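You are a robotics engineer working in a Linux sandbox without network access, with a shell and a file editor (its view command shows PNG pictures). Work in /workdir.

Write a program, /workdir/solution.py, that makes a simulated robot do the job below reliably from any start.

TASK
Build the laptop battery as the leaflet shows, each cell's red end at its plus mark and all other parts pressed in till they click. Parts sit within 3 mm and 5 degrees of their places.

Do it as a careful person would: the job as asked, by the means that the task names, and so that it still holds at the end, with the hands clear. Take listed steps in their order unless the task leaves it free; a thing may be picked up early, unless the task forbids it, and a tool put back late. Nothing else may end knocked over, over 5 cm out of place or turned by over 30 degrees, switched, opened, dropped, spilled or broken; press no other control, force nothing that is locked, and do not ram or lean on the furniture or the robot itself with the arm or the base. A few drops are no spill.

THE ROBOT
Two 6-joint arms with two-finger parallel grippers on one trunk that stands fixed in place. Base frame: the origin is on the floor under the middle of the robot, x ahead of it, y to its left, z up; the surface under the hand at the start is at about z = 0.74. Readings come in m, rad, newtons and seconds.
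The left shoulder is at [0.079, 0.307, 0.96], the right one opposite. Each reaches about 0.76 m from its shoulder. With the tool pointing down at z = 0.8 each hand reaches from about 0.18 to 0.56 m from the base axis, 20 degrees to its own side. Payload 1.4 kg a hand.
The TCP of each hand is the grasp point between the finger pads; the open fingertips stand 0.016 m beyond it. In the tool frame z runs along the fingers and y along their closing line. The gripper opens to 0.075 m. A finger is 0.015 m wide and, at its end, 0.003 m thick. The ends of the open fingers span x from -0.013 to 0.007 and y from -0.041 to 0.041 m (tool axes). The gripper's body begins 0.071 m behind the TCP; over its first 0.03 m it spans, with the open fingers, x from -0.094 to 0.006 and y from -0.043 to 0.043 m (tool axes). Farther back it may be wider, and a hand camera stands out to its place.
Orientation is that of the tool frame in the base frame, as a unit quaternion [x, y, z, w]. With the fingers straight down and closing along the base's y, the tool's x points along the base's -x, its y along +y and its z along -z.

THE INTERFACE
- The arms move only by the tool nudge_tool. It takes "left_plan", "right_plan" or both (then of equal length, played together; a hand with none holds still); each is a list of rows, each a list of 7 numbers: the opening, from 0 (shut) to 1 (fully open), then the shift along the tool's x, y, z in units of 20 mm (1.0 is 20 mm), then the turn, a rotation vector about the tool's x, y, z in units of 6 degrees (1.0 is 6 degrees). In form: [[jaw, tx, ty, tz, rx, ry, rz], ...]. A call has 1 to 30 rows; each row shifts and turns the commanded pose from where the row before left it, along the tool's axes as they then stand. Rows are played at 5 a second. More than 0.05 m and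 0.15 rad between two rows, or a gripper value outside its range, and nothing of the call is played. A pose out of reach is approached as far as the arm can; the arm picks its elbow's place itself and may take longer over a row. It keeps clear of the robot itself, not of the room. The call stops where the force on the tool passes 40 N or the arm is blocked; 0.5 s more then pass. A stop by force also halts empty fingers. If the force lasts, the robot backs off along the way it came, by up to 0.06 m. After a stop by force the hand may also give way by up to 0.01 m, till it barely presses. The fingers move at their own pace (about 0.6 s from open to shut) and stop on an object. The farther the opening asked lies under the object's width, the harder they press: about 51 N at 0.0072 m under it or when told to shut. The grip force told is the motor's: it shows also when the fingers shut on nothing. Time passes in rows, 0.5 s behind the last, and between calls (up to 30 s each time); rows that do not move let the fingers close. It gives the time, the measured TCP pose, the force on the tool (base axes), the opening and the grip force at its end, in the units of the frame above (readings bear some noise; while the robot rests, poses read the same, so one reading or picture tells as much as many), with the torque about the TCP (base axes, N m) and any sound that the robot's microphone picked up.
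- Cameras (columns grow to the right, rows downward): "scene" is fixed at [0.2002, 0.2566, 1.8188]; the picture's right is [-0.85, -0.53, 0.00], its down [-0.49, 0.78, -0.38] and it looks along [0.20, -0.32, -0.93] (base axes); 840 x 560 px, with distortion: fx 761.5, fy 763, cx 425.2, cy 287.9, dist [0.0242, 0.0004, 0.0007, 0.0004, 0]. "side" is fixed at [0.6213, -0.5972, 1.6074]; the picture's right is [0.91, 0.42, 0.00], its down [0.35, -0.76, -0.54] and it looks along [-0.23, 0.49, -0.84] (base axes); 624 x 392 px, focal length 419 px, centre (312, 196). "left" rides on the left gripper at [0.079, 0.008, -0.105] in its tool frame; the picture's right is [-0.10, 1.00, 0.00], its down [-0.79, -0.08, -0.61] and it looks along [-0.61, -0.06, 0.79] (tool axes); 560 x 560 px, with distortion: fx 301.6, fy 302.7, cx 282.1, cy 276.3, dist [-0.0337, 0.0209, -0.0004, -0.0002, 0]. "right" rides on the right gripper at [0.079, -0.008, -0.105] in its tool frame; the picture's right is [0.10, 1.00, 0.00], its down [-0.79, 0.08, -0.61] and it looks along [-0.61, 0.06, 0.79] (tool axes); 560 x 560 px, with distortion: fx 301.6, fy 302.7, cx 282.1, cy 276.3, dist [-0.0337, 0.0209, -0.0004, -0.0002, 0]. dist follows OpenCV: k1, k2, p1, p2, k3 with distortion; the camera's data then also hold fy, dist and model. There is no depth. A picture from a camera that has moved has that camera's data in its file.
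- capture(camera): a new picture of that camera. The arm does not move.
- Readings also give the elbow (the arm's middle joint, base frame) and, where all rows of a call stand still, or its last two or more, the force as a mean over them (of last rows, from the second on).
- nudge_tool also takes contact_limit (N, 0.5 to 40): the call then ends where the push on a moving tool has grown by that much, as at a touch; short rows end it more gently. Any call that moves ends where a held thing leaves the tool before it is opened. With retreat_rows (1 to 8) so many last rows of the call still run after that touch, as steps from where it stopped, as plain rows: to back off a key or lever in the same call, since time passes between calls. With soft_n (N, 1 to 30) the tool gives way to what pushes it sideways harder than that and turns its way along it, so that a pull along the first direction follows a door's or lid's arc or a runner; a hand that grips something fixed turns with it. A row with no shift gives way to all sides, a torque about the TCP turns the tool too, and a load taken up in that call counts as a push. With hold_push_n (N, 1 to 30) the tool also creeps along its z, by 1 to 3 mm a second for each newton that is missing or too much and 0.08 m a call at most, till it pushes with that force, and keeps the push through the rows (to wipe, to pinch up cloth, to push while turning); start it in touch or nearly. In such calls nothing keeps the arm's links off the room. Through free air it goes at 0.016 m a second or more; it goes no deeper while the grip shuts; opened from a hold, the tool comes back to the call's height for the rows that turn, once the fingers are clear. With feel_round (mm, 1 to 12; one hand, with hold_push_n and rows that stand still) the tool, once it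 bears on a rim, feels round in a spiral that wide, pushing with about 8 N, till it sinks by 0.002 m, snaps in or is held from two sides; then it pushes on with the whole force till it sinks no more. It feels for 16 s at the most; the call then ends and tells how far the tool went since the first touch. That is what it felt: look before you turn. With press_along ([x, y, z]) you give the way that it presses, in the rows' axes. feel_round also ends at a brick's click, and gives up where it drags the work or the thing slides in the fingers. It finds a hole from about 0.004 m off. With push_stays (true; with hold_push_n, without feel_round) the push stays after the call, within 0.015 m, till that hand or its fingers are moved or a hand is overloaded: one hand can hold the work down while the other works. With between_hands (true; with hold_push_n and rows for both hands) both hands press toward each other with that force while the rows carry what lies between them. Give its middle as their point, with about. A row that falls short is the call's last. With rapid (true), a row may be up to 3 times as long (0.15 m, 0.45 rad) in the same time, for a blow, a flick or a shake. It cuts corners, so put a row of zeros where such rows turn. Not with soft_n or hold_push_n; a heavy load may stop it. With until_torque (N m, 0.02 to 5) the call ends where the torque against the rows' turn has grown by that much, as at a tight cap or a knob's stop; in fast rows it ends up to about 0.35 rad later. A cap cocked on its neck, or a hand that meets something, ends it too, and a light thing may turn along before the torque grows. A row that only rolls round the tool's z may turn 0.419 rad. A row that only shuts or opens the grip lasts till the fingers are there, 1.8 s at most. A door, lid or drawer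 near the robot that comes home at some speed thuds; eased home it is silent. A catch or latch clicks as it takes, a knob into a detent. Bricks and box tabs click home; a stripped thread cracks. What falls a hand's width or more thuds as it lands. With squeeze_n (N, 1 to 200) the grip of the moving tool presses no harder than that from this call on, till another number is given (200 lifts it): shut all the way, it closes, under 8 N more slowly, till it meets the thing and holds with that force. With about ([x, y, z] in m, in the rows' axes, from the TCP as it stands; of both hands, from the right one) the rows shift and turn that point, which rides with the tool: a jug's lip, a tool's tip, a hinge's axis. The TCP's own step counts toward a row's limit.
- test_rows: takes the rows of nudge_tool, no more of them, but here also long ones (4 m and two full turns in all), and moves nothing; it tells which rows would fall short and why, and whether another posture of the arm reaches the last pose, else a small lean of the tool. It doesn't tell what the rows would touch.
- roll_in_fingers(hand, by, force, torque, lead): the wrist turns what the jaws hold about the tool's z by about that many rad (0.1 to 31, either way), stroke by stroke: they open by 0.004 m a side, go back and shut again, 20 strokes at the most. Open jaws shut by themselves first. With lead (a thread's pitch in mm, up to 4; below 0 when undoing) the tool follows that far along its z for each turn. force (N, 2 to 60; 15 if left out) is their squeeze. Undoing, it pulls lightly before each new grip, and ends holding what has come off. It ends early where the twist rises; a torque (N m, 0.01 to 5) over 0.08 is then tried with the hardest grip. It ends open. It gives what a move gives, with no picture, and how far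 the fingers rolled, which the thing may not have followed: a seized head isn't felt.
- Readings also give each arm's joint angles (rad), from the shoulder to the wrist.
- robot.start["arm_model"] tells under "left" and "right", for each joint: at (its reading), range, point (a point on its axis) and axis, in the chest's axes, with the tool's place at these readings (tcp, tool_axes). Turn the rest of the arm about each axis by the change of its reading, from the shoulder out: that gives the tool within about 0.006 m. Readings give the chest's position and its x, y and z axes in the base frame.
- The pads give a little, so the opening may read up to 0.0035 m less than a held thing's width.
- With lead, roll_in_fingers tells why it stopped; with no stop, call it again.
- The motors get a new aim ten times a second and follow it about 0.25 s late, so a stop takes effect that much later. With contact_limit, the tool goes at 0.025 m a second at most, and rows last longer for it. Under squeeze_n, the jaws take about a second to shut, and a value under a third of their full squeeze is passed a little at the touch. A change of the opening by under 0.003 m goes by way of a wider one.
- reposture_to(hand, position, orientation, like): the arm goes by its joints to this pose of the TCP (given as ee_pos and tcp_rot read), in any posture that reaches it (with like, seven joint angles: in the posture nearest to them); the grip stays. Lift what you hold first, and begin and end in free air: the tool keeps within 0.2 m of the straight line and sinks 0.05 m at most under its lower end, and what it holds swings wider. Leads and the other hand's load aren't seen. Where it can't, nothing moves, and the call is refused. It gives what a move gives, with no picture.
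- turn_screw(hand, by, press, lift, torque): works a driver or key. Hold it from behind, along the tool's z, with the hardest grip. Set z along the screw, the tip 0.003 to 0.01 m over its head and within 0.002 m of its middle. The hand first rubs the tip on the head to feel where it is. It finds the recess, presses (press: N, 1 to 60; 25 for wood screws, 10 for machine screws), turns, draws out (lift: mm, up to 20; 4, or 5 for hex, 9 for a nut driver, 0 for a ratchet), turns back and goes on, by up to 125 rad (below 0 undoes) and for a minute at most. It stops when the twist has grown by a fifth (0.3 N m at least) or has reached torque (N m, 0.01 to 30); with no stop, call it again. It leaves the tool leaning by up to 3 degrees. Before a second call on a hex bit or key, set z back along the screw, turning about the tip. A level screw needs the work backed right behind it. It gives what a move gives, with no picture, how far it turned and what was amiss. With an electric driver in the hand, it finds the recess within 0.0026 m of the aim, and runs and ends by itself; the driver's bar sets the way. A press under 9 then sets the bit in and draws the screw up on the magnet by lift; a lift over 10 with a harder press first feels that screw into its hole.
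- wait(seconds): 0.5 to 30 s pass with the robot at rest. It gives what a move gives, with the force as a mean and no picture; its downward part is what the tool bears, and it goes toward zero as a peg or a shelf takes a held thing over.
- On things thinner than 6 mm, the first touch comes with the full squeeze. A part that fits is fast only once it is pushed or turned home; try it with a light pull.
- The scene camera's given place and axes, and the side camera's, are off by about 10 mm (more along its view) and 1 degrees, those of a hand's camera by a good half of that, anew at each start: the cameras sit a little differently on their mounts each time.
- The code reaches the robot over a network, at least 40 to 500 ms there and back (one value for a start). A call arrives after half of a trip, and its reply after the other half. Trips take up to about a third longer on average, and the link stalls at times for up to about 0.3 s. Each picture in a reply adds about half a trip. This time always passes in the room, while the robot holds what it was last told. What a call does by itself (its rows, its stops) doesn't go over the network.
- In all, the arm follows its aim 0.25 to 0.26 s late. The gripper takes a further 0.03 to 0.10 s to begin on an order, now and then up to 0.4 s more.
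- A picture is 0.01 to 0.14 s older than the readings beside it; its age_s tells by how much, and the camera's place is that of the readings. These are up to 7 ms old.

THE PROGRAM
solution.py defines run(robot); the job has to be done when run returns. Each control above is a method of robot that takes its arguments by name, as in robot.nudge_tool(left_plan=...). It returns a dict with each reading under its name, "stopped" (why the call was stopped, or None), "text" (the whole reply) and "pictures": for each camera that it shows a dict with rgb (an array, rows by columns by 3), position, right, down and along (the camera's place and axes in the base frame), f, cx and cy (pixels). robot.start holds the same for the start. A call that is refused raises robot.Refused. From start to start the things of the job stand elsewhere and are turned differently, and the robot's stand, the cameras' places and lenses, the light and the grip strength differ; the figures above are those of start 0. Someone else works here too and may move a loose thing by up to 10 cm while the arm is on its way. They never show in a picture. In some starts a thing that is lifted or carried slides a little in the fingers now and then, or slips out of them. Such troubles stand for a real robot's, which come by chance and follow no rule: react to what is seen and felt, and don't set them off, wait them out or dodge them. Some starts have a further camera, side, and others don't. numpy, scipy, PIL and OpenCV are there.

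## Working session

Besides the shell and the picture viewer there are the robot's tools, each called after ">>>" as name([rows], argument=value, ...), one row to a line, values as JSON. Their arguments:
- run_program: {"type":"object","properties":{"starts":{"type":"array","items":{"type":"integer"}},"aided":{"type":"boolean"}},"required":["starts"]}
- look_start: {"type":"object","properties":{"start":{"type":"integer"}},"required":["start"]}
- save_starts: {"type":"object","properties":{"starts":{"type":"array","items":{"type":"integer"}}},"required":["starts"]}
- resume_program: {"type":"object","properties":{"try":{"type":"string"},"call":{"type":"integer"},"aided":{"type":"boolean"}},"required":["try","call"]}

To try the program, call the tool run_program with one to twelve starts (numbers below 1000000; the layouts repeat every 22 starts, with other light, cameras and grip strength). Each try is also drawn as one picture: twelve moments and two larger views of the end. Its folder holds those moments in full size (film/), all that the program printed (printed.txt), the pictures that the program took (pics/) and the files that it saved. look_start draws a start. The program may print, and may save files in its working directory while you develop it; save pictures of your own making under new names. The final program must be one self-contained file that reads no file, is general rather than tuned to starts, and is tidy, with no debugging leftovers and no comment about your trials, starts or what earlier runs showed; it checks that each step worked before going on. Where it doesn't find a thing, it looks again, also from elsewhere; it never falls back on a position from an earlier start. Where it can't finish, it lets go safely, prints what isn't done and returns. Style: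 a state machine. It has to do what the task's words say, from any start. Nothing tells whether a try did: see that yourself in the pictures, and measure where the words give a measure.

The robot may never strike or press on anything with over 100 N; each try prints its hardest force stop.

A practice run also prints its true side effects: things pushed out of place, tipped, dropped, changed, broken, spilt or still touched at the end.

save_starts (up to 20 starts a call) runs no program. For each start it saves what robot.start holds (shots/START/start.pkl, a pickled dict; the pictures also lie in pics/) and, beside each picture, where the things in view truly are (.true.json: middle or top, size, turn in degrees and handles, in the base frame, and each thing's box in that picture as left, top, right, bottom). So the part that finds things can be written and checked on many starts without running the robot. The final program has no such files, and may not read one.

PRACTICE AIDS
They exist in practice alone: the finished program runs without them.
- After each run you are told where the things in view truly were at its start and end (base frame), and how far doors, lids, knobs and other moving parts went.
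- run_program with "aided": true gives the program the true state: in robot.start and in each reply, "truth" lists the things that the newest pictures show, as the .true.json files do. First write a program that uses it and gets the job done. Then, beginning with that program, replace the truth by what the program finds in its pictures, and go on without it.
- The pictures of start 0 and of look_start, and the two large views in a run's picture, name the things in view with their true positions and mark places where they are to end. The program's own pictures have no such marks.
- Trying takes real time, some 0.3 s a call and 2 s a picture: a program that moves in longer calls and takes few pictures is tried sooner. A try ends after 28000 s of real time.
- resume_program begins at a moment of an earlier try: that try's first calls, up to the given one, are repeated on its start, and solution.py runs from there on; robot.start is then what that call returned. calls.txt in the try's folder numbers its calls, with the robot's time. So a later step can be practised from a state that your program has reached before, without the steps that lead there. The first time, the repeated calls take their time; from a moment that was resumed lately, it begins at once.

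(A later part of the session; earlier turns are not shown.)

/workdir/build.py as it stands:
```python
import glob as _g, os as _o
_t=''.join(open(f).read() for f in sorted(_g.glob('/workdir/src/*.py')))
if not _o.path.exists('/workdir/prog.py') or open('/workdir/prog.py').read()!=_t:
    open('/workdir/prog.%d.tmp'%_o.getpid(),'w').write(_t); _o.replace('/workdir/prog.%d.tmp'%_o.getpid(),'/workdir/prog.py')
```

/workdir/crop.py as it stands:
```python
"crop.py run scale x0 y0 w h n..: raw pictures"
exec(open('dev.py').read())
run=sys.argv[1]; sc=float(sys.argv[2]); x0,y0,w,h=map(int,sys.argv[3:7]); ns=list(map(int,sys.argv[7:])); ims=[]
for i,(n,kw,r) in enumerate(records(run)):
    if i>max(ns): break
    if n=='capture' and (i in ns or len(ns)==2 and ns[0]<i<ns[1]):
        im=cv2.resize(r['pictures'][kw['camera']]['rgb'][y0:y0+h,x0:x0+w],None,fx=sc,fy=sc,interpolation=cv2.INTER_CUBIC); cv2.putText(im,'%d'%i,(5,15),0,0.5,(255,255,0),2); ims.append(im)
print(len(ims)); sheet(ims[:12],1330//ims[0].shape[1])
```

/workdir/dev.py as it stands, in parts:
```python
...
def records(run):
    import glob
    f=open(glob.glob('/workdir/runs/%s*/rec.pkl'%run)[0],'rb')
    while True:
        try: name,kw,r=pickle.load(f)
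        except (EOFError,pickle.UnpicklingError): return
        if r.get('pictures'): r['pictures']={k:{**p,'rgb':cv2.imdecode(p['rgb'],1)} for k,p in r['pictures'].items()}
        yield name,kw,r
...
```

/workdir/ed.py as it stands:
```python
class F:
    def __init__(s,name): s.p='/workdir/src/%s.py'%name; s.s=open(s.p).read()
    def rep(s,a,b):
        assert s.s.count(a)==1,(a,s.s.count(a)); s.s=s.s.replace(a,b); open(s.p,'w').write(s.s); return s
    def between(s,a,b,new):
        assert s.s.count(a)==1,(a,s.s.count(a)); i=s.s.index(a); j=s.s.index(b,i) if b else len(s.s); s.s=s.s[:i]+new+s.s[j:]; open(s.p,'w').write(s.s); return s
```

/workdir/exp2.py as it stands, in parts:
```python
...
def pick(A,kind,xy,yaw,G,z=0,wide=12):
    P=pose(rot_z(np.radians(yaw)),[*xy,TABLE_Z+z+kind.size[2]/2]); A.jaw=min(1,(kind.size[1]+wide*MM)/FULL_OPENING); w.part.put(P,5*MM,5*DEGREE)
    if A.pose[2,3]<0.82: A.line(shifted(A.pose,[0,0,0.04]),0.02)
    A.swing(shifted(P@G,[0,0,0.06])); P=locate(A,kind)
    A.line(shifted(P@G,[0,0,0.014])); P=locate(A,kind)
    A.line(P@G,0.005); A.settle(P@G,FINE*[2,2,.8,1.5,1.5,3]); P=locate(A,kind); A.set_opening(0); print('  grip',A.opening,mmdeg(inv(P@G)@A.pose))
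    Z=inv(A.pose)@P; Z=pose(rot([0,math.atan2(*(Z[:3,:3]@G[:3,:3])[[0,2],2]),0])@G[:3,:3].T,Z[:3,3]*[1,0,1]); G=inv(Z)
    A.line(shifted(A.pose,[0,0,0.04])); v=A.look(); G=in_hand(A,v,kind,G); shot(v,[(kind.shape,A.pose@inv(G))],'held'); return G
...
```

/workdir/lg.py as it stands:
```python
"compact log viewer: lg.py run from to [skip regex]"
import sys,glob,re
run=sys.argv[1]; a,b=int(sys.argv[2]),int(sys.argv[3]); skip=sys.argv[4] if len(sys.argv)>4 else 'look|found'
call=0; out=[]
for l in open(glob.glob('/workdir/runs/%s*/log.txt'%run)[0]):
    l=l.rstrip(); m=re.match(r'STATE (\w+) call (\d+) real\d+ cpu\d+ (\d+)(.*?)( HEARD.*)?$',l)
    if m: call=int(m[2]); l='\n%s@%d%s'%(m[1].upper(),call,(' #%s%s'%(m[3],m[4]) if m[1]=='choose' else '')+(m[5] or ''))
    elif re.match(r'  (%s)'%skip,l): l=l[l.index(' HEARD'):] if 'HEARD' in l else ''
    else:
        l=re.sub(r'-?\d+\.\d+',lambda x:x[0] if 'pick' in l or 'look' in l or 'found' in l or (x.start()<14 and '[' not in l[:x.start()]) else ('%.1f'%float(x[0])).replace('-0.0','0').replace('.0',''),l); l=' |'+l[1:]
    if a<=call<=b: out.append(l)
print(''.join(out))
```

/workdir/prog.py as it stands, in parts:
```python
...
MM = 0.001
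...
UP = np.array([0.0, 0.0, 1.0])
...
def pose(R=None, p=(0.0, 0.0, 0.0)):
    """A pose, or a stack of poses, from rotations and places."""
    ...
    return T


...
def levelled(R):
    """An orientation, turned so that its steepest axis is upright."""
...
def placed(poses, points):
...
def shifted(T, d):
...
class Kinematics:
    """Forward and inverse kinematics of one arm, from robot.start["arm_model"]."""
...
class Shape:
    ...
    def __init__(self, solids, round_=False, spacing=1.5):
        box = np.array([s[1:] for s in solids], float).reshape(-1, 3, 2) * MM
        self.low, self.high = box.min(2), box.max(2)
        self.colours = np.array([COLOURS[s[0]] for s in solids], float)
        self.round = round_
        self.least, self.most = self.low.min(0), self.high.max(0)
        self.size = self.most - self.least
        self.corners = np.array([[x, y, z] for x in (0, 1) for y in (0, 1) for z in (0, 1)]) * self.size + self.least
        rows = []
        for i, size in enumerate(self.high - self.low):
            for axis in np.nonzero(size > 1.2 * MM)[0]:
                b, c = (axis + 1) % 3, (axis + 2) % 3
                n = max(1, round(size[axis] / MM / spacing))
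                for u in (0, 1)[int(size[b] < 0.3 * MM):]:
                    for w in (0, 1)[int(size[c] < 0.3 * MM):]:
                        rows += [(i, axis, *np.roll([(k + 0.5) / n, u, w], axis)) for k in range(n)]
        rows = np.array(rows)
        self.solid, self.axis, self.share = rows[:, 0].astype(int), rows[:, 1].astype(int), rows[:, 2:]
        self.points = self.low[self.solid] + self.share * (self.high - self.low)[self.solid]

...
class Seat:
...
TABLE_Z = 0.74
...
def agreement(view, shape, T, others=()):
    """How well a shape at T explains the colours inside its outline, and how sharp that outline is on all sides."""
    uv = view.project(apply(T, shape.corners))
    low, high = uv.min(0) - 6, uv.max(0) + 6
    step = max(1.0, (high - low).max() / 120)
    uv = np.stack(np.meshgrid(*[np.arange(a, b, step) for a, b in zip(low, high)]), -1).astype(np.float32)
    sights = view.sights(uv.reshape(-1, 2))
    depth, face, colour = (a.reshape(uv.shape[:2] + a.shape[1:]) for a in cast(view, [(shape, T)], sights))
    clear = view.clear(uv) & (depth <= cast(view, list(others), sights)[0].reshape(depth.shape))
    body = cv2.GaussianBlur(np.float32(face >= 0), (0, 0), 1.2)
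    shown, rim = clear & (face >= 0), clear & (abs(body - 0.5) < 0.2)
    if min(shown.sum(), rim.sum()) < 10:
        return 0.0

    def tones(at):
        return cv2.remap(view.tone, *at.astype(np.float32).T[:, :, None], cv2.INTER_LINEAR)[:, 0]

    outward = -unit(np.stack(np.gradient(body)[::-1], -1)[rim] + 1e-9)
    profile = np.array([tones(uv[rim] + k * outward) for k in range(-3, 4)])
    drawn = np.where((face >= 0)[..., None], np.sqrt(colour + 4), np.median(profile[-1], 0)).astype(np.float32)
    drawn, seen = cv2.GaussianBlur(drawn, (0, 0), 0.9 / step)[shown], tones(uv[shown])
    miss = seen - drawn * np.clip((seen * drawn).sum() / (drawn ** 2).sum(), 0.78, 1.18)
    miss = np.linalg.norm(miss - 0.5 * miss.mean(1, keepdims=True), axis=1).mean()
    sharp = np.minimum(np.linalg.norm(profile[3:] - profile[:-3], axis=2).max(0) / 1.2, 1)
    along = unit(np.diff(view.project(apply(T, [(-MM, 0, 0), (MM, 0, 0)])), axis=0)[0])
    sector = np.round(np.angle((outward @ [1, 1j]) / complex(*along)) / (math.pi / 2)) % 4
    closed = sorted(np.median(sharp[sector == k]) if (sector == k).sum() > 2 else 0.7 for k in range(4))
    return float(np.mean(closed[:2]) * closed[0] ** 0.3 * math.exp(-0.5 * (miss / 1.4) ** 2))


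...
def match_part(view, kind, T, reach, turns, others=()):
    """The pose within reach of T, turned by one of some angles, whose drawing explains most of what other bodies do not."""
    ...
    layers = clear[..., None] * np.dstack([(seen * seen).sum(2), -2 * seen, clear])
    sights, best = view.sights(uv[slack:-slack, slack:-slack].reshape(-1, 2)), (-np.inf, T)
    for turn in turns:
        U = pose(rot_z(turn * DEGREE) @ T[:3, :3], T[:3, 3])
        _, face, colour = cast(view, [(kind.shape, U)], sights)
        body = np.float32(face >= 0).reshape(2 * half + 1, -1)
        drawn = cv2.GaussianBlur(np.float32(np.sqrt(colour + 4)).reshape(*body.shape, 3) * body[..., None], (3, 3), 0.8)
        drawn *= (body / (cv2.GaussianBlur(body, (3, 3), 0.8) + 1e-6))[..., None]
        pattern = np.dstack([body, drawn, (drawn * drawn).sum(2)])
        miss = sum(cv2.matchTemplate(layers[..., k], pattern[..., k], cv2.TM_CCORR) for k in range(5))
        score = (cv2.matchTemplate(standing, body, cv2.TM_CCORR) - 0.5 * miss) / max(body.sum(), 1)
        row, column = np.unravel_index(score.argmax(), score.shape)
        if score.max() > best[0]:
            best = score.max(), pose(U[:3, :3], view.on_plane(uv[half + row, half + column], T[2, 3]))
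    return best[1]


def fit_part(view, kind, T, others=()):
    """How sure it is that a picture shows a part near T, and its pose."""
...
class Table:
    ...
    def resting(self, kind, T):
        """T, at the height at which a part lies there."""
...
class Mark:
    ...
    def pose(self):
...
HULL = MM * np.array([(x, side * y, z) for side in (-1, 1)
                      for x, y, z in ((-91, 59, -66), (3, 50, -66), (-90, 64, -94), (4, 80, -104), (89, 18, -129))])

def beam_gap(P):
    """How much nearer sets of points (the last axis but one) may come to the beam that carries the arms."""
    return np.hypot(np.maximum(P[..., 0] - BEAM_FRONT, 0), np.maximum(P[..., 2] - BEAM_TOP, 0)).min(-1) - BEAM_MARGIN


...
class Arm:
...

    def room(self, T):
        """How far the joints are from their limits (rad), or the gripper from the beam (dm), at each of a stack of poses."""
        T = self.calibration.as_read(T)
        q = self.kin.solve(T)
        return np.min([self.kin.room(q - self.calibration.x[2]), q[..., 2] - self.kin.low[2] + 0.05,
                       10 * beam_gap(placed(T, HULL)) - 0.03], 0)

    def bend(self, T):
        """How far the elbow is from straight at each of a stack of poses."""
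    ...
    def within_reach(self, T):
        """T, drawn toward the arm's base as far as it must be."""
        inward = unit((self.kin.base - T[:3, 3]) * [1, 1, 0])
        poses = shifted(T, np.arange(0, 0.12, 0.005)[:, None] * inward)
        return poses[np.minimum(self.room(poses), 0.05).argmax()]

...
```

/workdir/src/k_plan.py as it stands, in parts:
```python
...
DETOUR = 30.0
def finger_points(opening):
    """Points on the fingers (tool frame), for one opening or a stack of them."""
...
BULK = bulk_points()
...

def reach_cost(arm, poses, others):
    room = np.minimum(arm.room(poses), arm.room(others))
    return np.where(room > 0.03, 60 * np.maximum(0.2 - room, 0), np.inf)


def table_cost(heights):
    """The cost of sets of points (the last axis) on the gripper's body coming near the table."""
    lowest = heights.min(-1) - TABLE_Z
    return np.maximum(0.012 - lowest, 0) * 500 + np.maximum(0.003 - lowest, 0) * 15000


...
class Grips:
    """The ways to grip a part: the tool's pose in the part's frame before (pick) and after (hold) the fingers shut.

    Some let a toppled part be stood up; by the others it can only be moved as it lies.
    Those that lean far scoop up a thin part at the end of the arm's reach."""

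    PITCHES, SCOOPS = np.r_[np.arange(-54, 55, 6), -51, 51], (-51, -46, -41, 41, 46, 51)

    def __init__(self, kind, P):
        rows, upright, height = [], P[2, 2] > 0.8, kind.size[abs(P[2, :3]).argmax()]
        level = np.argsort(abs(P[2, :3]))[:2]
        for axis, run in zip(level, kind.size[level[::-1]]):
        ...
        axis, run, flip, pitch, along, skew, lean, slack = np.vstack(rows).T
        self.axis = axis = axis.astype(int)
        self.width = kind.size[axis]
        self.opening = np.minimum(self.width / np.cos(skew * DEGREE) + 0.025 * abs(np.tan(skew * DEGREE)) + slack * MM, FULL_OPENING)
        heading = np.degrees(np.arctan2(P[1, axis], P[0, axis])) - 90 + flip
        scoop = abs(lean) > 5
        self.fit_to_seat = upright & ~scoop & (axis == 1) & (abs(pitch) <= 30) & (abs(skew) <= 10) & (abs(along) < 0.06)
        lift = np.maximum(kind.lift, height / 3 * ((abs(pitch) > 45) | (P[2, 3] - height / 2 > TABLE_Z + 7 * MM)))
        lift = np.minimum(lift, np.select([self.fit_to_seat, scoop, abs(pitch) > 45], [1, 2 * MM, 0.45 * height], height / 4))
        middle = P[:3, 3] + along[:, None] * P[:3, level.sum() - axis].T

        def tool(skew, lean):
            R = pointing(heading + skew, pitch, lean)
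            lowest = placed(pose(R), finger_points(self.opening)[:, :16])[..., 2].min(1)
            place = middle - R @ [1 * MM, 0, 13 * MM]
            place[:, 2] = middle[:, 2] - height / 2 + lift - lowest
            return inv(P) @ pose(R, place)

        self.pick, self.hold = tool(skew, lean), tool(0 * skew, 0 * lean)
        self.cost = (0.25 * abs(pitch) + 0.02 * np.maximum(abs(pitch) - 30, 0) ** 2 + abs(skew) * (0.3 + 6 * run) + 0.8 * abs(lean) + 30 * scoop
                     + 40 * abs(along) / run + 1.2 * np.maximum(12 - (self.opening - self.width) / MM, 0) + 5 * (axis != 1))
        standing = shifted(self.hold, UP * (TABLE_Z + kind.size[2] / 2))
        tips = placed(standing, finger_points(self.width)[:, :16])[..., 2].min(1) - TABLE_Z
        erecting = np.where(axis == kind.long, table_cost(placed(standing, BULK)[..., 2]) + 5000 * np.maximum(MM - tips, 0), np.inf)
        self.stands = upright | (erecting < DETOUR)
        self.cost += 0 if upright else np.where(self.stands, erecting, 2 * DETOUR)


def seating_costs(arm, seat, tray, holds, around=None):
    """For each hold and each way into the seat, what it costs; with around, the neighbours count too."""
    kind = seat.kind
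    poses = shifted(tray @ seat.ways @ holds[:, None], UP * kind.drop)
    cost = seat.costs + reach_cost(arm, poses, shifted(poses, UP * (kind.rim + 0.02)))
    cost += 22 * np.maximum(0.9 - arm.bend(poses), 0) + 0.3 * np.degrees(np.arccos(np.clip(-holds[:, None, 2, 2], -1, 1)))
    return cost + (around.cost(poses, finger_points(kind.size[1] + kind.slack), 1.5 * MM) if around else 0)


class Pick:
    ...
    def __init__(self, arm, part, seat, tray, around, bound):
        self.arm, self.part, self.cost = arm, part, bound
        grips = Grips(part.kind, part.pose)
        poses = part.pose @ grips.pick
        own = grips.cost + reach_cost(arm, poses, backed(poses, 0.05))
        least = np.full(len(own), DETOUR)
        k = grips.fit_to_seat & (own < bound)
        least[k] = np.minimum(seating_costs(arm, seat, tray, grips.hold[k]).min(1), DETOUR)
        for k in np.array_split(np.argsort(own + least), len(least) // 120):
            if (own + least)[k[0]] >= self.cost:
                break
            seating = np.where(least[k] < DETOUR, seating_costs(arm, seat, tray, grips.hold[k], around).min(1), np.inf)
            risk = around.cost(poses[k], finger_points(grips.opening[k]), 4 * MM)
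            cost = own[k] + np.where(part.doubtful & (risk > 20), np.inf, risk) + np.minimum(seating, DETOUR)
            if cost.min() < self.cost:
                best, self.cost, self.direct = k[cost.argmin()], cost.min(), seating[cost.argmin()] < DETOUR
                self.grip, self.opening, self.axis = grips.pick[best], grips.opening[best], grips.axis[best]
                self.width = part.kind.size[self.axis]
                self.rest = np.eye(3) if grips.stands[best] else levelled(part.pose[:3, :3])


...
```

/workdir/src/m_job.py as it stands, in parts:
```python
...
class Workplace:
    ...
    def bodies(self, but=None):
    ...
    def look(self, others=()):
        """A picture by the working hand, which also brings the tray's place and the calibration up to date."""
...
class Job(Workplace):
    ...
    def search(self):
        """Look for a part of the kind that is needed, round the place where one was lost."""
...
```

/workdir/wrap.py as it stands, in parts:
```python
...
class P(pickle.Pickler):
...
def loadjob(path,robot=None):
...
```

```bash
cd /workdir; python lg.py 044_start63 693 775 "share|opened|lifted|tapped|tap " | sed -E 's/\| look \[[^]]*\] pic[0-9]+( \(\[[^)]*\))*//g' | cut -c1-330;  python lg.py 044_start63 214 300 "share|opened|lifted|tapped|tap |rub" | sed -E 's/\| look \[[^]]*\] pic[0-9]+( \(\[[^)]*\))*//g' | cut -c1-330; python t41.py 044 2>&1 | tail -14 | cut -c1-200; python crop.py 044_start63 0.75 0 0 560 430 693 720
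```

```text
TICK_OFF@693
CHOOSE@693 #14 lid | pick left 7.3 direct [0.579 0.097 0.747] yaw -92 tilt 8 toolyaw -92 open 67.6 w 55.6 along -0
APPROACH@693  | locate 0.624 [0.5 0.6 0.9 0 0.3 -0.2]
GRIP@695  | locate 0.511 [-0.6 0.1 0.8 0.1 0.3 0] | JOLT Jolt('the fingers do not get round the part')
RECOVER@702
CHOOSE@703 #14 lid | pick left 8.93 direct [0.579 0.096 0.747] yaw -92 tilt 0 toolyaw 88 open 67.6 w 55.6 along -50
APPROACH@703 | JOLT Jolt('stopped in row 23 (left hand): the force on the tool passed its limit at 47 N (the readings are from after the stop); the commanded pose is now the measured one') HEARD pop
RECOVER@706
CHOOSE@707 #14 lid
MEND@707 | again contact plate 106  | again contact plate 35.5  | again protection board 63.7  HEARD snap
CHOOSE@735 #14 lid | pick left 19 direct [0.579 0.096 0.747] yaw -92 tilt 24 toolyaw 88 open 67.6 w 55.6 along 0
APPROACH@735  | locate 0.505 [-1.6 4.8 0.4 0.5 -0.3 -2]
GRIP@740  | locate 0.426 [0.4 0.4 0.5 1 -0.1 0] | gripped 0.0553 [2.1 -0.5 -3.1 0.3 0 0.2]
LIFT@751  | hold 0.85 [0.2 0.1 0.5 -0.8 -0.2 0] [259, 259]
CARRY@754  | hold 0.881 [0 0 0 -0.2 0 0] [264, 264]
INSERT@758  | hold 0.884 [0 0 0.1 0 0 0] [276, 277] | settled [-0.5 -0.1 9.9 -0.1 0.3 0] F [-0.5 -0.1 -0.5]
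RELEASE@764
CHECK@767
CHECK_LID@767  | inspect 0.484 [-0.8 0.3 0.4 1 0.1 0.2] | pinched 0.0559  | inspect 0.451 [-0.6 -0.7 0.5 1 0.1 0.1]
PRESS@774 HEARD snap

TICK_OFF@214
CHOOSE@214 #3 contact plate | pick left 35.8 direct [0.467 -0.207 0.749] yaw 161 tilt 30 toolyaw -24 open 19.2 w 5.0 along 8
APPROACH@214  | locate 0.633 [-1.1 0.2 -1.8 0.7 -0.2 0.2]
GRIP@217  | locate 0.559 [-3.4 1.3 -2.4 1.3 0 -0.4] | gripped 0.0036 [6.2 2.9 5.5 -0.5 0.6 0.1]
LIFT@223 | astray 21.8 1.9 0.4  | hold 0.325 [2.7 0 0 0 0 0] [0, 10]
CARRY@228  | hold 0.325 [-0.6 0.1 0 0 0 0] [7, 7]
INSERT@232  | hold 0.35 [0.3 0 0 0 0 0] [10, 10] | settled [0.4 0 10.3 0.3 0.1 0] F [0.9 0 -0.2] | lowered [-0.4 0.1 6.6 0.2 0.2 0.1] F [-0.4 0.5 3]
INSERT@245  | hold 0.325 [0 0 0 0 0 0] [10, 10] | settled [-0.8 -0.2 9.5 -0.1 0.2 0.1] F [0.5 -1.1 1] | lowered [-5 1.2 8.4 0.2 1.2 0.1] F [-1.1 -0.1 2.3]
INSERT@261  | hold 0.325 [0 0 0 0 0 0] [10, 10] | settled [-0.2 0.6 10.6 0 0.1 0.1] F [-0.6 0 0.8] | lowered [-2.8 1.1 8.6 0.3 0.9 0] F [-0.9 -0.4 3.8]
INSERT@278  | hold 0.325 [0 0 0 0 0 0] [10, 10] | settled [0.1 -0.1 11.1 -0.1 -0.2 0.1] F [0.5 -0.1 0.1] | lowered [-3.9 0.9 8.6 0.2 1 0] F [-0.7 0.5 2.5]
INSERT@294  | hold 0.325 [0 0 0 0 0 0] [10, 10]
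SET_DOWN@296  | hold 0.325 [0.2 -0.2 0 0 0 0.1] [10, 10] | lowered [-1.8 -1.1 0.6 -0.5 0.4 0.1] F [-0.9 0.1 4.1]
Traceback (most recent call last):
  File "/workdir/t41.py", line 24, in <module>
    print(d[5:-1],job.arm.hand[0],'toolx %+.0f'%T[1,0],'pitch %3.0f'%np.degrees(np.arcsin(T[2,0])),'way',(job.way[:2,3]*1e3-(5,0)).round(1),'err',(rel(R[n])-P[:3,3]*1e3).round(1),'settled y %.1f x %.1
                                                                                                                                                                                                        
IndexError: list index out of range
5
```

View /workdir/v/a.png

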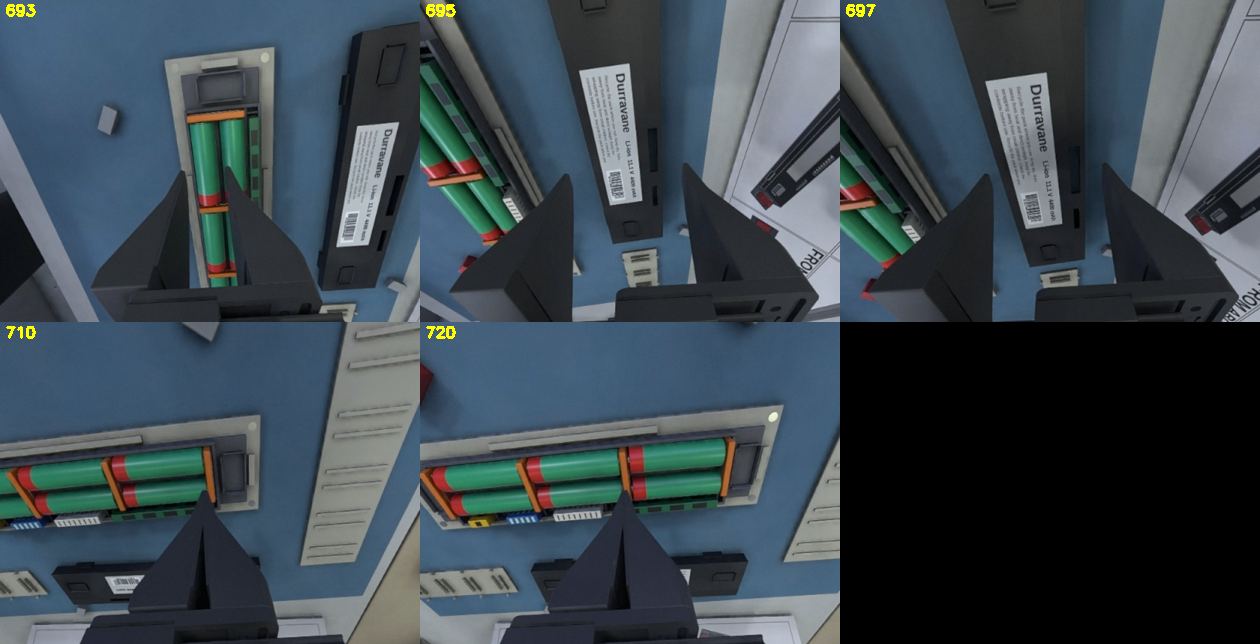

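```bash
cd /workdir; export OMP_NUM_THREADS=1; cat > t47.py <<'E'
exec(open('wrap.py').read())
import re
run=sys.argv[1]; a,b=map(int,sys.argv[2:4])
J=loadjob(sorted(glob.glob('runs/%s/j/*'%run))[-1])
for i,(n,kw,r) in enumerate(records(run)):
    if i>b: break
    if i>=a and n!='capture':
        h='left' if 'left_plan' in kw or kw.get('hand')=='left' else 'right'; A=[x for x in J.arms if x.hand==h][0]
        q=np.array(r[h+'_joint angles'])[Kinematics.JOINTS]
        print(i,n[:5],h[0],len(kw.get(h+'_plan',[])),np.array(r[h+'_ee_pos']),q.round(2),'bend %.2f'%(q[2]-A.kin.straight),np.array(r[h+'_force']),(r['stopped'] or '')[:30],'REACH' if 'out of reach' in r['text'] else '')
E
python t47.py 044_start63 694 707; python t47.py 044_start63 218 226;  python t47.py 044_start59 203 214
```

```text
694 nudge l 14 [0.5776 0.1376 0.8151] [ 0.35  1.22  0.56  1.21  1.48 -1.22] bend 0.32 [-3.5  0.9  0.8]  
696 nudge l 6 [0.5804 0.1318 0.7842] [ 0.36  1.27  0.59  1.13  1.48 -1.21] bend 0.35 [-0.9  0.7  0.5]  
698 nudge l 2 [0.5747 0.1319 0.7775] [ 0.36  1.27  0.61  1.13  1.47 -1.21] bend 0.37 [ 2.2 -0.7 -0.3]  
699 nudge l 2 [0.5753 0.1305 0.7795] [ 0.36  1.23  0.68  1.07  1.48 -1.21] bend 0.44 [ 4.6 -1.9  0.8]  
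700 nudge l 6 [0.5855 0.1274 0.7772] [ 0.36  1.3   0.56  1.11  1.48 -1.2 ] bend 0.32 [ 0.9 -0.1  4.4]  
701 nudge l 2 [0.5853 0.1283 0.778 ] [ 0.36  1.28  0.6   1.09  1.48 -1.2 ] bend 0.36 [ 0.5 -0.3  1.4]  
702 nudge l 2 [0.5853 0.1286 0.7782] [ 0.36  1.27  0.6   1.08  1.48 -1.2 ] bend 0.36 [-2.7 -0.1  0.6]  
703 nudge l 7 [0.5843 0.1308 0.803 ] [ 0.36  1.33  0.39  1.26  1.48 -1.21] bend 0.15 [-2.2  0.5 -1.3]  
704 nudge l 11 [0.5711 0.1361 0.8782] [ 0.36  1.26  0.23  1.48  1.48 -1.21] bend -0.01 [ 1.3 -0.1 -0.8]  
705 nudge l 30 [0.5132 0.1643 0.7692] [ 0.35  1.36  0.49  1.44  1.51 -1.03] bend 0.25 [ 3.3 -1.1  1.9] stopped in row 23 (left hand): REACH
706 repos l 0 [0.5146 0.163  0.7715] [ 0.35  1.35  0.5   1.43  1.51 -1.03] bend 0.26 [ 4.1 -1.6  2.6]  
707 nudge l 7 [0.5095 0.1645 0.802 ] [ 0.35  1.26  0.55  1.46  1.51 -1.03] bend 0.31 [ 1.1 -0.2 -0.8]  
218 nudge l 6 [ 0.4521 -0.1698  0.7922] [0.88 1.23 0.69 0.67 1.72 0.49] bend 0.45 [-1.2  0.1  0.4]  
220 nudge l 7 [ 0.46   -0.1755  0.7777] [0.88 1.33 0.56 0.7  1.71 0.48] bend 0.32 [-2.9  2.   0.4]  
221 nudge l 2 [ 0.4593 -0.1746  0.7781] [0.88 1.33 0.56 0.71 1.71 0.48] bend 0.31 [ 2.7 -2.2 -0.7]  
222 nudge l 2 [ 0.4579 -0.173   0.7735] [0.88 1.33 0.57 0.7  1.71 0.48] bend 0.33 [-1.2  0.7 -0.8]  
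223 nudge l 2 [ 0.4577 -0.1724  0.7696] [0.88 1.32 0.6  0.68 1.71 0.48] bend 0.35 [ 3.8 -2.3  0.3]  
224 nudge l 4 [ 0.4583 -0.1726  0.7879] [0.88 1.31 0.55 0.74 1.71 0.48] bend 0.31 [ 0.9 -1.4 -1.4]  
225 nudge l 5 [ 0.4621 -0.1781  0.8247] [0.88 1.31 0.42 0.84 1.71 0.48] bend 0.18 [-3.   1.5  0.3]  
226 repos l 0 [ 0.4611 -0.1781  0.8201] [0.88 1.31 0.43 0.83 1.71 0.48] bend 0.19 [-1.4  2.9 -0.3]  
203 nudge l 6 [ 0.2413 -0.2123  0.7882] [1.17 1.32 0.47 1.2  1.6  1.03] bend 0.23 [-1.7  3.   0.6]  
205 nudge l 2 [ 0.2413 -0.2098  0.7835] [1.17 1.31 0.52 1.17 1.61 1.03] bend 0.28 [ 0.4 -2.4 -0.1]  
206 nudge l 3 [ 0.2419 -0.2111  0.785 ] [1.17 1.33 0.46 1.2  1.61 1.03] bend 0.22 [ 0.7 -2.   0.3]  
207 nudge l 6 [ 0.2428 -0.2107  0.7721] [1.17 1.34 0.49 1.17 1.61 1.03] bend 0.25 [-1.4  1.8  0.2]  
208 nudge l 2 [ 0.2429 -0.2106  0.772 ] [1.17 1.34 0.49 1.17 1.61 1.03] bend 0.25 [-0.5  1.   0.9]  REACH
209 repos l 0 [ 0.2404 -0.2087  0.766 ] [1.17 1.35 0.5  1.16 1.61 1.03] bend 0.26 [0.  0.8 0.4]  
210 nudge l 2 [ 0.2416 -0.2128  0.7675] [1.17 1.35 0.49 1.15 1.61 1.03] bend 0.25 [-0.9  2.5  1. ]  REACH
211 repos l 0 [ 0.2426 -0.2126  0.766 ] [1.17 1.35 0.5  1.14 1.61 1.03] bend 0.26 [ 1.  -4.6 -1.2]  
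212 nudge l 2 [ 0.2427 -0.2144  0.7666] [1.17 1.35 0.49 1.14 1.61 1.03] bend 0.25 [ 1.7 -3.  -0.8]  
213 nudge l 3 [ 0.2436 -0.2161  0.7789] [1.17 1.34 0.46 1.17 1.61 1.03] bend 0.22 [-1.9  3.3 -0.4]  
214 nudge l 2 [ 0.2424 -0.2166  0.7773] [1.17 1.34 0.49 1.15 1.61 1.03] bend 0.25 [ 1.5 -0.4  0.1]  
```

```bash
cd /workdir; export OMP_NUM_THREADS=1; cat > t48.py <<'E'
exec(open('wrap.py').read())
import re
rows=[]
for d in sorted(sum([glob.glob('runs/%s*/'%p) for p in sys.argv[1:]],[])):
    txt=open(d+'log.txt').read()
    for m in re.finditer(r'STATE grip call (\d+)[^\n]*\n(.*?)STATE \w+ call (\d+)',txt,re.S):
        f=glob.glob(d+'j/%04d_grip.pkl'%int(m[1]))
        g=re.search(r'gripped (\S+) \[([^\]]*)\]',m[2])
        if not f or not (g or 'JOLT' in m[2]): continue
        J=loadjob(f[0]); T=J.pick.part.pose@J.pick.grip; b=min(J.arm.bend(T),9); 
        e=np.linalg.norm(np.array(g[2].split(),float)[:3]) if g else 9
        rows.append((b,e,g is None or float(g[1])<0.002,int(m[3])-int(m[1]),d[5:-1],m[1],J.pick.part.kind.name,np.degrees(np.arccos(min(1,-T[2,2]))),J.pick.cost))
pickle.dump(rows,open('grips.pkl','wb'))
B=np.array([r[:4] for r in rows],float)
for lo,hi in ((0,.3),(.3,.4),(.4,.5),(.5,.6),(.6,.7),(.7,.85),(.85,1.1),(1.1,1.5),(1.5,3)):
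    k=(B[:,0]>=lo)&(B[:,0]<hi); print(lo,hi,k.sum(),'err med %.1f p90 %.1f'%tuple(np.percentile(B[k,1],[50,90])),'bad',int(B[k,2].sum()),'calls %.1f'%B[k,3].mean())
for r in rows:
    if r[0]<0.45: print('%.2f %.1f %d'%r[:3],*r[4:7],'tilt %.0f cost %.0f'%r[7:])
E
time python t48.py 040 042 044
```

```text
0 0.3 8 err med 3.7 p90 9.0 bad 3 calls 8.1
0.3 0.4 21 err med 3.3 p90 9.0 bad 2 calls 9.4
0.4 0.5 30 err med 2.8 p90 9.0 bad 3 calls 9.0
0.5 0.6 25 err med 2.1 p90 3.7 bad 1 calls 9.3
0.6 0.7 35 err med 2.4 p90 4.1 bad 1 calls 8.7
0.7 0.85 41 err med 1.4 p90 2.7 bad 3 calls 8.2
0.85 1.1 90 err med 1.6 p90 3.2 bad 2 calls 8.2
1.1 1.5 170 err med 1.3 p90 3.2 bad 13 calls 7.9
1.5 3 178 err med 1.3 p90 2.4 bad 13 calls 7.5
0.37 2.3 0 040_start14 205 contact plate tilt 30 cost 48
0.44 3.5 0 040_start16 151 contact plate tilt 12 cost 7
0.38 0.4 0 040_start16 182 contact plate tilt 42 cost 57
0.37 1.3 0 040_start16 368 heat sensor tilt 24 cost 15
0.43 2.5 0 040_start16 513 cell tilt 30 cost 24
0.39 1.9 0 040_start16 559 cell tilt 6 cost 32
0.42 9.0 1 040_start16 609 cell tilt 36 cost 47
0.20 9.0 1 040_start16 619 cell tilt 30 cost 54
0.31 3.4 0 040_start16 698 cell tilt 36 cost 47
0.24 2.8 0 040_start16 769 lid tilt 30 cost 44
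0.42 1.3 0 040_start17 784 lid tilt 24 cost 13
0.32 9.0 1 040_start18 563 cell tilt 12 cost 16
0.44 2.5 0 040_start18 586 cell tilt 42 cost 56
0.30 9.2 0 040_start19 210 contact plate tilt 30 cost 37
0.31 1.7 0 040_start21 563 cell tilt 13 cost 16
0.34 8.8 0 042_start0 279 connector block tilt 18 cost 12
0.38 2.9 0 042_start0 516 cell tilt 30 cost 20
0.37 4.2 0 042_start1 674 lid tilt 8 cost 57
0.34 7.3 0 042_start2 365 cell tilt 30 cost 21
0.44 5.5 0 042_start2 811 lid tilt 24 cost 17
0.41 1.7 0 042_start3 254 protection board tilt 19 cost 18
0.15 9.0 1 042_start4 579 cell tilt 30 cost 41
0.34 11.6 1 042_start4 658 cell tilt 24 cost 45
0.24 2.4 0 042_start4 728 lid tilt 30 cost 51
0.40 2.7 0 042_start5 335 charge gauge tilt 42 cost 45
0.40 2.9 0 042_start5 429 cell tilt 30 cost 20
0.39 3.3 0 042_start5 712 cell tilt 5 cost 28
0.27 3.0 0 042_start5 860 lid tilt 24 cost 56
0.44 5.7 0 044_start55 187 contact plate tilt 48 cost 56
0.28 4.4 0 044_start55 666 lid tilt 30 cost 37
0.38 4.9 0 044_start56 239 protection board tilt 6 cost 6
0.40 0.9 0 044_start56 732 locking tab tilt 18 cost 35
0.44 1.6 0 044_start57 217 contact plate tilt 41 cost 93
0.26 7.2 1 044_start59 202 contact plate tilt 8 cost 16
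0.40 1.1 0 044_start60 188 contact plate tilt 42 cost 57
0.32 7.1 0 044_start60 375 heat sensor tilt 24 cost 13
0.43 1.1 0 044_start60 485 cell tilt 30 cost 24
0.42 2.0 0 044_start60 539 cell tilt 6 cost 32
0.41 9.3 0 044_start60 591 cell tilt 30 cost 46
0.28 1.9 0 044_start60 644 cell tilt 36 cost 47
0.31 3.0 0 044_start60 694 lid tilt 30 cost 44
0.40 3.3 0 044_start61 382 cell tilt 24 cost 13
0.39 2.5 0 044_start61 620 lid tilt 24 cost 13
0.44 3.2 0 044_start62 585 cell tilt 8 cost 17
0.36 8.8 0 044_start63 217 contact plate tilt 30 cost 36
0.44 9.0 1 044_start63 695 lid tilt 8 cost 7
real	0m7.988s
user	0m7.018s
sys	0m0.491s
```

```bash
cd /workdir; sed -n 1,14p src/c_track.py; grep -n "^def cast" -A22 src/c_track.py; grep -n "^def levelled" -A8 src/a_base.py; grep -n "^def pointing" -A8 src/a_base.py; grep -n "def as_read" -A5 src/g_cal.py; grep -n "class Mark" -A28 src/g_cal.py
```

```text
# ---------------------------------------------------------------- model fitting

COLOURS = {
    "tray": (70, 68, 70), "rim": (92, 90, 100), "jig": (185, 180, 168), "plus": (215, 85, 70), "minus": (205, 200, 200),
    "orange": (205, 124, 68), "steel": (120, 140, 145), "board": (64, 120, 90), "chip": (62, 62, 58),
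    "white": (225, 224, 222), "gold": (140, 112, 75), "blue": (65, 100, 160), "lamp": (185, 215, 195),
    "yellow": (198, 165, 62), "green": (64, 160, 116), "red": (180, 64, 60), "lid": (54, 53, 54), "hole": (18, 22, 30),
    "label": (212, 214, 215), "grey": (136, 137, 146), "mat": (80, 110, 138),
}
SIDE_SHADE = np.array([0.46, 0.50, 0.62])


87:def cast(view, bodies, sights):
88-    """For lines of sight of a view: depth, number of the face met (-1: none) and its likely colour."""
89-    depth, face, colour = np.full(len(sights), np.inf), np.full(len(sights), -1), np.zeros((len(sights), 3))
90-    for number, (shape, T) in enumerate(bodies):
91-        D = inv(T) @ view.T
92-        eye, rays = D[:3, 3], sights @ D[:3, :3].T
93-        safe = np.where(abs(rays) < 1e-9, 1e-9, rays)
94-        a, b = (shape.least - eye) / safe, (shape.most - eye) / safe
95-        k = np.nonzero(np.minimum(a, b).max(1) <= np.maximum(a, b).min(1))[0]
96-        if not len(k):
97-            continue
98-        t, solid, axis = shape.cast(eye, rays[k])
99-        first = t < depth[k]
100-        k, t, solid, axis = k[first], t[first], solid[first], axis[first]
101-        facing = rays[k, axis] < 0
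102-        level = np.maximum(T[2, axis] * np.where(facing, 1, -1), 0)
103-        if shape.round:
104-            normal = unit((eye + t[:, None] * rays[k]) * [0, 1, 1] + 1e-9)
105-            level = np.where(axis == 1, np.sqrt(np.maximum(normal @ T[2, :3], 0)), level)
106-            facing |= axis == 1
107-        depth[k], face[k] = t, number * 1000 + solid * 6 + axis * 2 + facing
108-        colour[k] = shape.colours[solid] * (SIDE_SHADE + level[:, None] * (1 - SIDE_SHADE))
109-    return depth, face, colour
46:def levelled(R):
47-    """An orientation, turned so that its steepest axis is upright."""
48-    steepest = R[:, abs(R[2]).argmax()]
49-    return Rotation.align_vectors([UP * np.sign(steepest[2])], [steepest])[0].as_matrix() @ R
50-
51-
52-def choices(*values):
53-    """All combinations of some values, as one array for each."""
54-    return [grid.ravel() for grid in np.meshgrid(*values, indexing="ij")]
40:def pointing(yaw, pitch=0.0, lean=0.0):
41-    """The tool's orientation, from degrees: pitch swings its tip along the way of yaw, lean along its closing line."""
42-    angles = np.stack(np.broadcast_arrays(yaw, lean, np.negative(pitch)), -1)
43-    return Rotation.from_euler("ZXY", angles, degrees=True).as_matrix() * [-1, 1, -1]
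44-
45-
46-def levelled(R):
47-    """An orientation, turned so that its steepest axis is upright."""
48-    steepest = R[:, abs(R[2]).argmax()]
126:    def as_read(self, T):
127-        """True poses, less the faults of the arm's stand and the tool's seat."""
128-        return inv(twist(self.x[0])) @ T @ inv(twist(self.x[1]))
129-
130-    def readings(self, T, side):
131-        """The joint readings at which the tool truly is at T."""
62:class Mark:
63-    """A thing that lies flat, in the filter: its shift and turn on its support."""
64-
65-    def __init__(self, estimate):
66-        self.estimate, self.span, self.start = estimate, estimate.add(np.zeros(3)), np.eye(4)
67-
68-    @property
69-    def pose(self):
70-        x, y, turn = self.estimate.x[self.span]
71-        return pose(rot_z(turn) @ self.start[:3, :3], self.start[:3, 3] + (x, y, 0))
72-
73-    def put(self, T, shift, turn):
74-        self.start = T.copy()
75-        self.estimate.fade(self.span, 0.0, (shift, shift, turn))
76-
77-    def loosen(self, shift, turn):
78-        self.estimate.fade(self.span, 1.0, (shift, shift, turn))
79-
80-
81-class Calibration:
82-    """Where the tool truly is at given joint readings.
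83-
84-    The rows of its values: the arm's stand, the tool's seat, and for each joint an offset, the sag under weight,
85-    the backlash, a scale error, and a remainder that holds only near the present posture."""
86-
87-    PRIOR = np.array([[3, 3, 3, 4, 4, 5], [1.5, 1.5, 1.5, 8, 8, 8], [15, 25, 25, 35, 35, 35],
88-                      [0.1, 2, 3, 15, 20, 1], [2, 2, 2, 2, 2, 2], [8, 8, 8, 8, 8, 8], [1, 1, 1.2, 2, 2, 2]]) * 1e-3
89-    MASSES = ((1, 1.2), (2, 1.0), (3, 0.45), (5, 0.9))
90-    NOISE = doubt(0.25, 0.25, 0.25, 0.1, 0.1, 0.1)
```

```bash
cd /workdir; export OMP_NUM_THREADS=1; cat > e8.py <<'E'
from ed import F
f=F('c_track')
f.rep('''        self.round = round_
''','''        self.shiny, self.round = np.array([s[0] == "steel" for s in solids]), round_
''')
f=F('f_see')
f.rep('''    drawn = np.where((face >= 0)[..., None], np.sqrt(colour + 4), np.median(profile[-1], 0)).astype(np.float32)
''','''    drawn = np.where((face >= 0)[..., None], np.sqrt(colour + 4), np.median(profile[-1], 0)).astype(np.float32)
    shiny = shown & shape.shiny[face // 6]
    if shiny.any():
        drawn[shiny] = np.maximum(0.7 * drawn[shiny], tones(uv[shiny]).min(1, keepdims=True))
''')
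f.rep('''        pattern = np.dstack([body, drawn, (drawn * drawn).sum(2)])
''','''        pattern = np.dstack([body, drawn, (drawn * drawn).sum(2)])
        pattern[kind.shape.shiny[face // 6].reshape(body.shape)] *= 0.25
''')
f=F('h_arm')
f.rep('''

def beam_gap(P):''','''HULL_AND_SIGHT = np.vstack([HULL, MM * np.linspace((69, 0, -105), (15, 0, 20), 8)])


def beam_gap(P):''')
f.rep("def room(self, T):","def room(self, T, hull=HULL):")
f.rep("placed(T, HULL)","placed(T, hull)")
f.rep("return poses[np.minimum(self.room(poses), 0.05).argmax()]","return poses[np.minimum(np.minimum(self.room(poses), self.bend(poses) - 0.35), 0.05).argmax()]")
f=F('k_plan')
f.between("def reach_cost(","def table_cost(",'''def reach_cost(arm, poses, others):
    """The cost of working between two poses: joints near their limits, the beam in the way or the view, a straight elbow."""
    room = np.minimum(arm.room(poses, HULL_AND_SIGHT), arm.room(others))
    bend = np.minimum(arm.bend(poses), arm.bend(others))
    cost = 60 * np.maximum(0.2 - room, 0) + 8 * np.maximum(0.9 - bend, 0) + 110 * np.clip(0.6 - bend, 0, 0.3)
    return np.where(room > 0.03, cost, np.inf)


''')
f.rep("cost += 22 * np.maximum(0.9 - arm.bend(poses), 0)","cost += 10 * np.maximum(0.9 - arm.bend(poses), 0)")
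f.rep("+ 30 * scoop","+ 55 * scoop")
f.rep('''        lift = np.minimum(lift, np.select([self.fit_to_seat, scoop, abs(pitch) > 45], [1, 2 * MM, 0.45 * height], height / 4))''',
'''        lift = np.minimum(lift, np.select([self.fit_to_seat, scoop, abs(P[2, 2]) < 0.8 > height / 0.01, abs(pitch) > 45],
                                          [1, 2 * MM, 0.5 * MM, 0.45 * height], height / 4))''')
f.between("        standing = shifted(self.hold","\n\ndef seating_costs",'''        self.rests, self.stands = np.tile(levelled(P[:3, :3]), (len(axis), 1, 1)), np.full(len(axis), upright)
        if not upright:
            self.add_turning(kind, kind.rests[1:] if P[2, 2] < -0.8 else kind.rests[:1])

    def add_turning(self, kind, rests):
        """Find the grips by which the part can be put down in one of these ways, and add what that costs."""
        least = np.full(len(self.cost), DETOUR)
        for rest in rests:
            poses = shifted(pose(rest) @ self.hold, UP * (TABLE_Z + abs(rest[2]) @ kind.size / 2))
            tips = placed(poses, finger_points(self.width)[:, :16])[..., 2].min(1) - TABLE_Z
            cost = table_cost(placed(poses, BULK)[..., 2]) + 5000 * np.maximum(MM - tips, 0)
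            better = (self.axis == kind.long) & (cost < least)
            self.rests[better], self.stands[better], least[better] = rest, True, cost[better]
        self.cost += np.where(self.stands, least, 2 * DETOUR)
''')
f.rep('''                self.width = part.kind.size[self.axis]
                self.rest = np.eye(3) if grips.stands[best] else levelled(part.pose[:3, :3])''','''                self.width, self.rest = part.kind.size[self.axis], np.eye(3) if part.pose[2, 2] > 0.8 else grips.rests[best]
                self.blind = abs(part.pose[2, 2]) < 0.8 and (poses[best, :3, :3] @ arm.mount[:3, 2])[2] > -0.35''')
f.rep('''Some let a toppled part be stood up; by the others it can only be moved as it lies.''','''Some turn a toppled part by a quarter toward upright (stands); by the others it can only be moved as it lies.''')
E
python e8.py; sed -i 's/abs(P\[2, 2\]) < 0.8 > height \/ 0.01/(abs(P[2, 2]) < 0.8) \& (height < 0.01)/' src/k_plan.py; python build.py; cat > t49.py <<'E'
"t49.py run jobcall pic..: locate hypotheses offline"
exec(open('wrap.py').read())
run=sys.argv[1]
for n in map(int,sys.argv[2:]):
    J=loadjob(sorted(glob.glob('runs/%s/j/%04d_grip*'%(run,n)))[0]); R={i:r for i,r in enumerate(records(run)) if i==n}
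    class Rb:
        def capture(s,camera): return R[n][2]
    J.arm.robot=Rb(); v=J.arm.look(); k=J.pick.part.kind; others=J.bodies(J.pick.part); out=[]
    for rest in k.rests:
        U=J.table.resting(k,J.mark.pose@pose(rest)); s,T=fit_part(v,k,match_part(v,k,U,0.015,np.arange(-24,25,8)),others); out.append('%.2f(z%.0f)'%(s,T[2,2]))
    print(run,n,k.name,*out)
E
python t49.py 044_start59 202 226 242 261 293 328; python t49.py 044_start57 217 244 294
```

```text
044_start59 202 contact plate 0.79(z1) 0.00(z-0) 0.00(z0)
044_start57 217 contact plate 0.83(z1) 0.03(z0) 0.03(z-0)Traceback (most recent call last):
  File "/workdir/t49.py", line 5, in <module>
    J=loadjob(sorted(glob.glob('runs/%s/j/%04d_grip*'%(run,n)))[0]); R={i:r for i,r in enumerate(records(run)) if i==n}
  File "<string>", line 14, in loadjob
TypeError: 'numpy.ndarray' object is not callable
Traceback (most recent call last):
  File "/workdir/t49.py", line 5, in <module>
    J=loadjob(sorted(glob.glob('runs/%s/j/%04d_grip*'%(run,n)))[0]); R={i:r for i,r in enumerate(records(run)) if i==n}
  File "<string>", line 14, in loadjob
TypeError: 'numpy.ndarray' object is not callable
```

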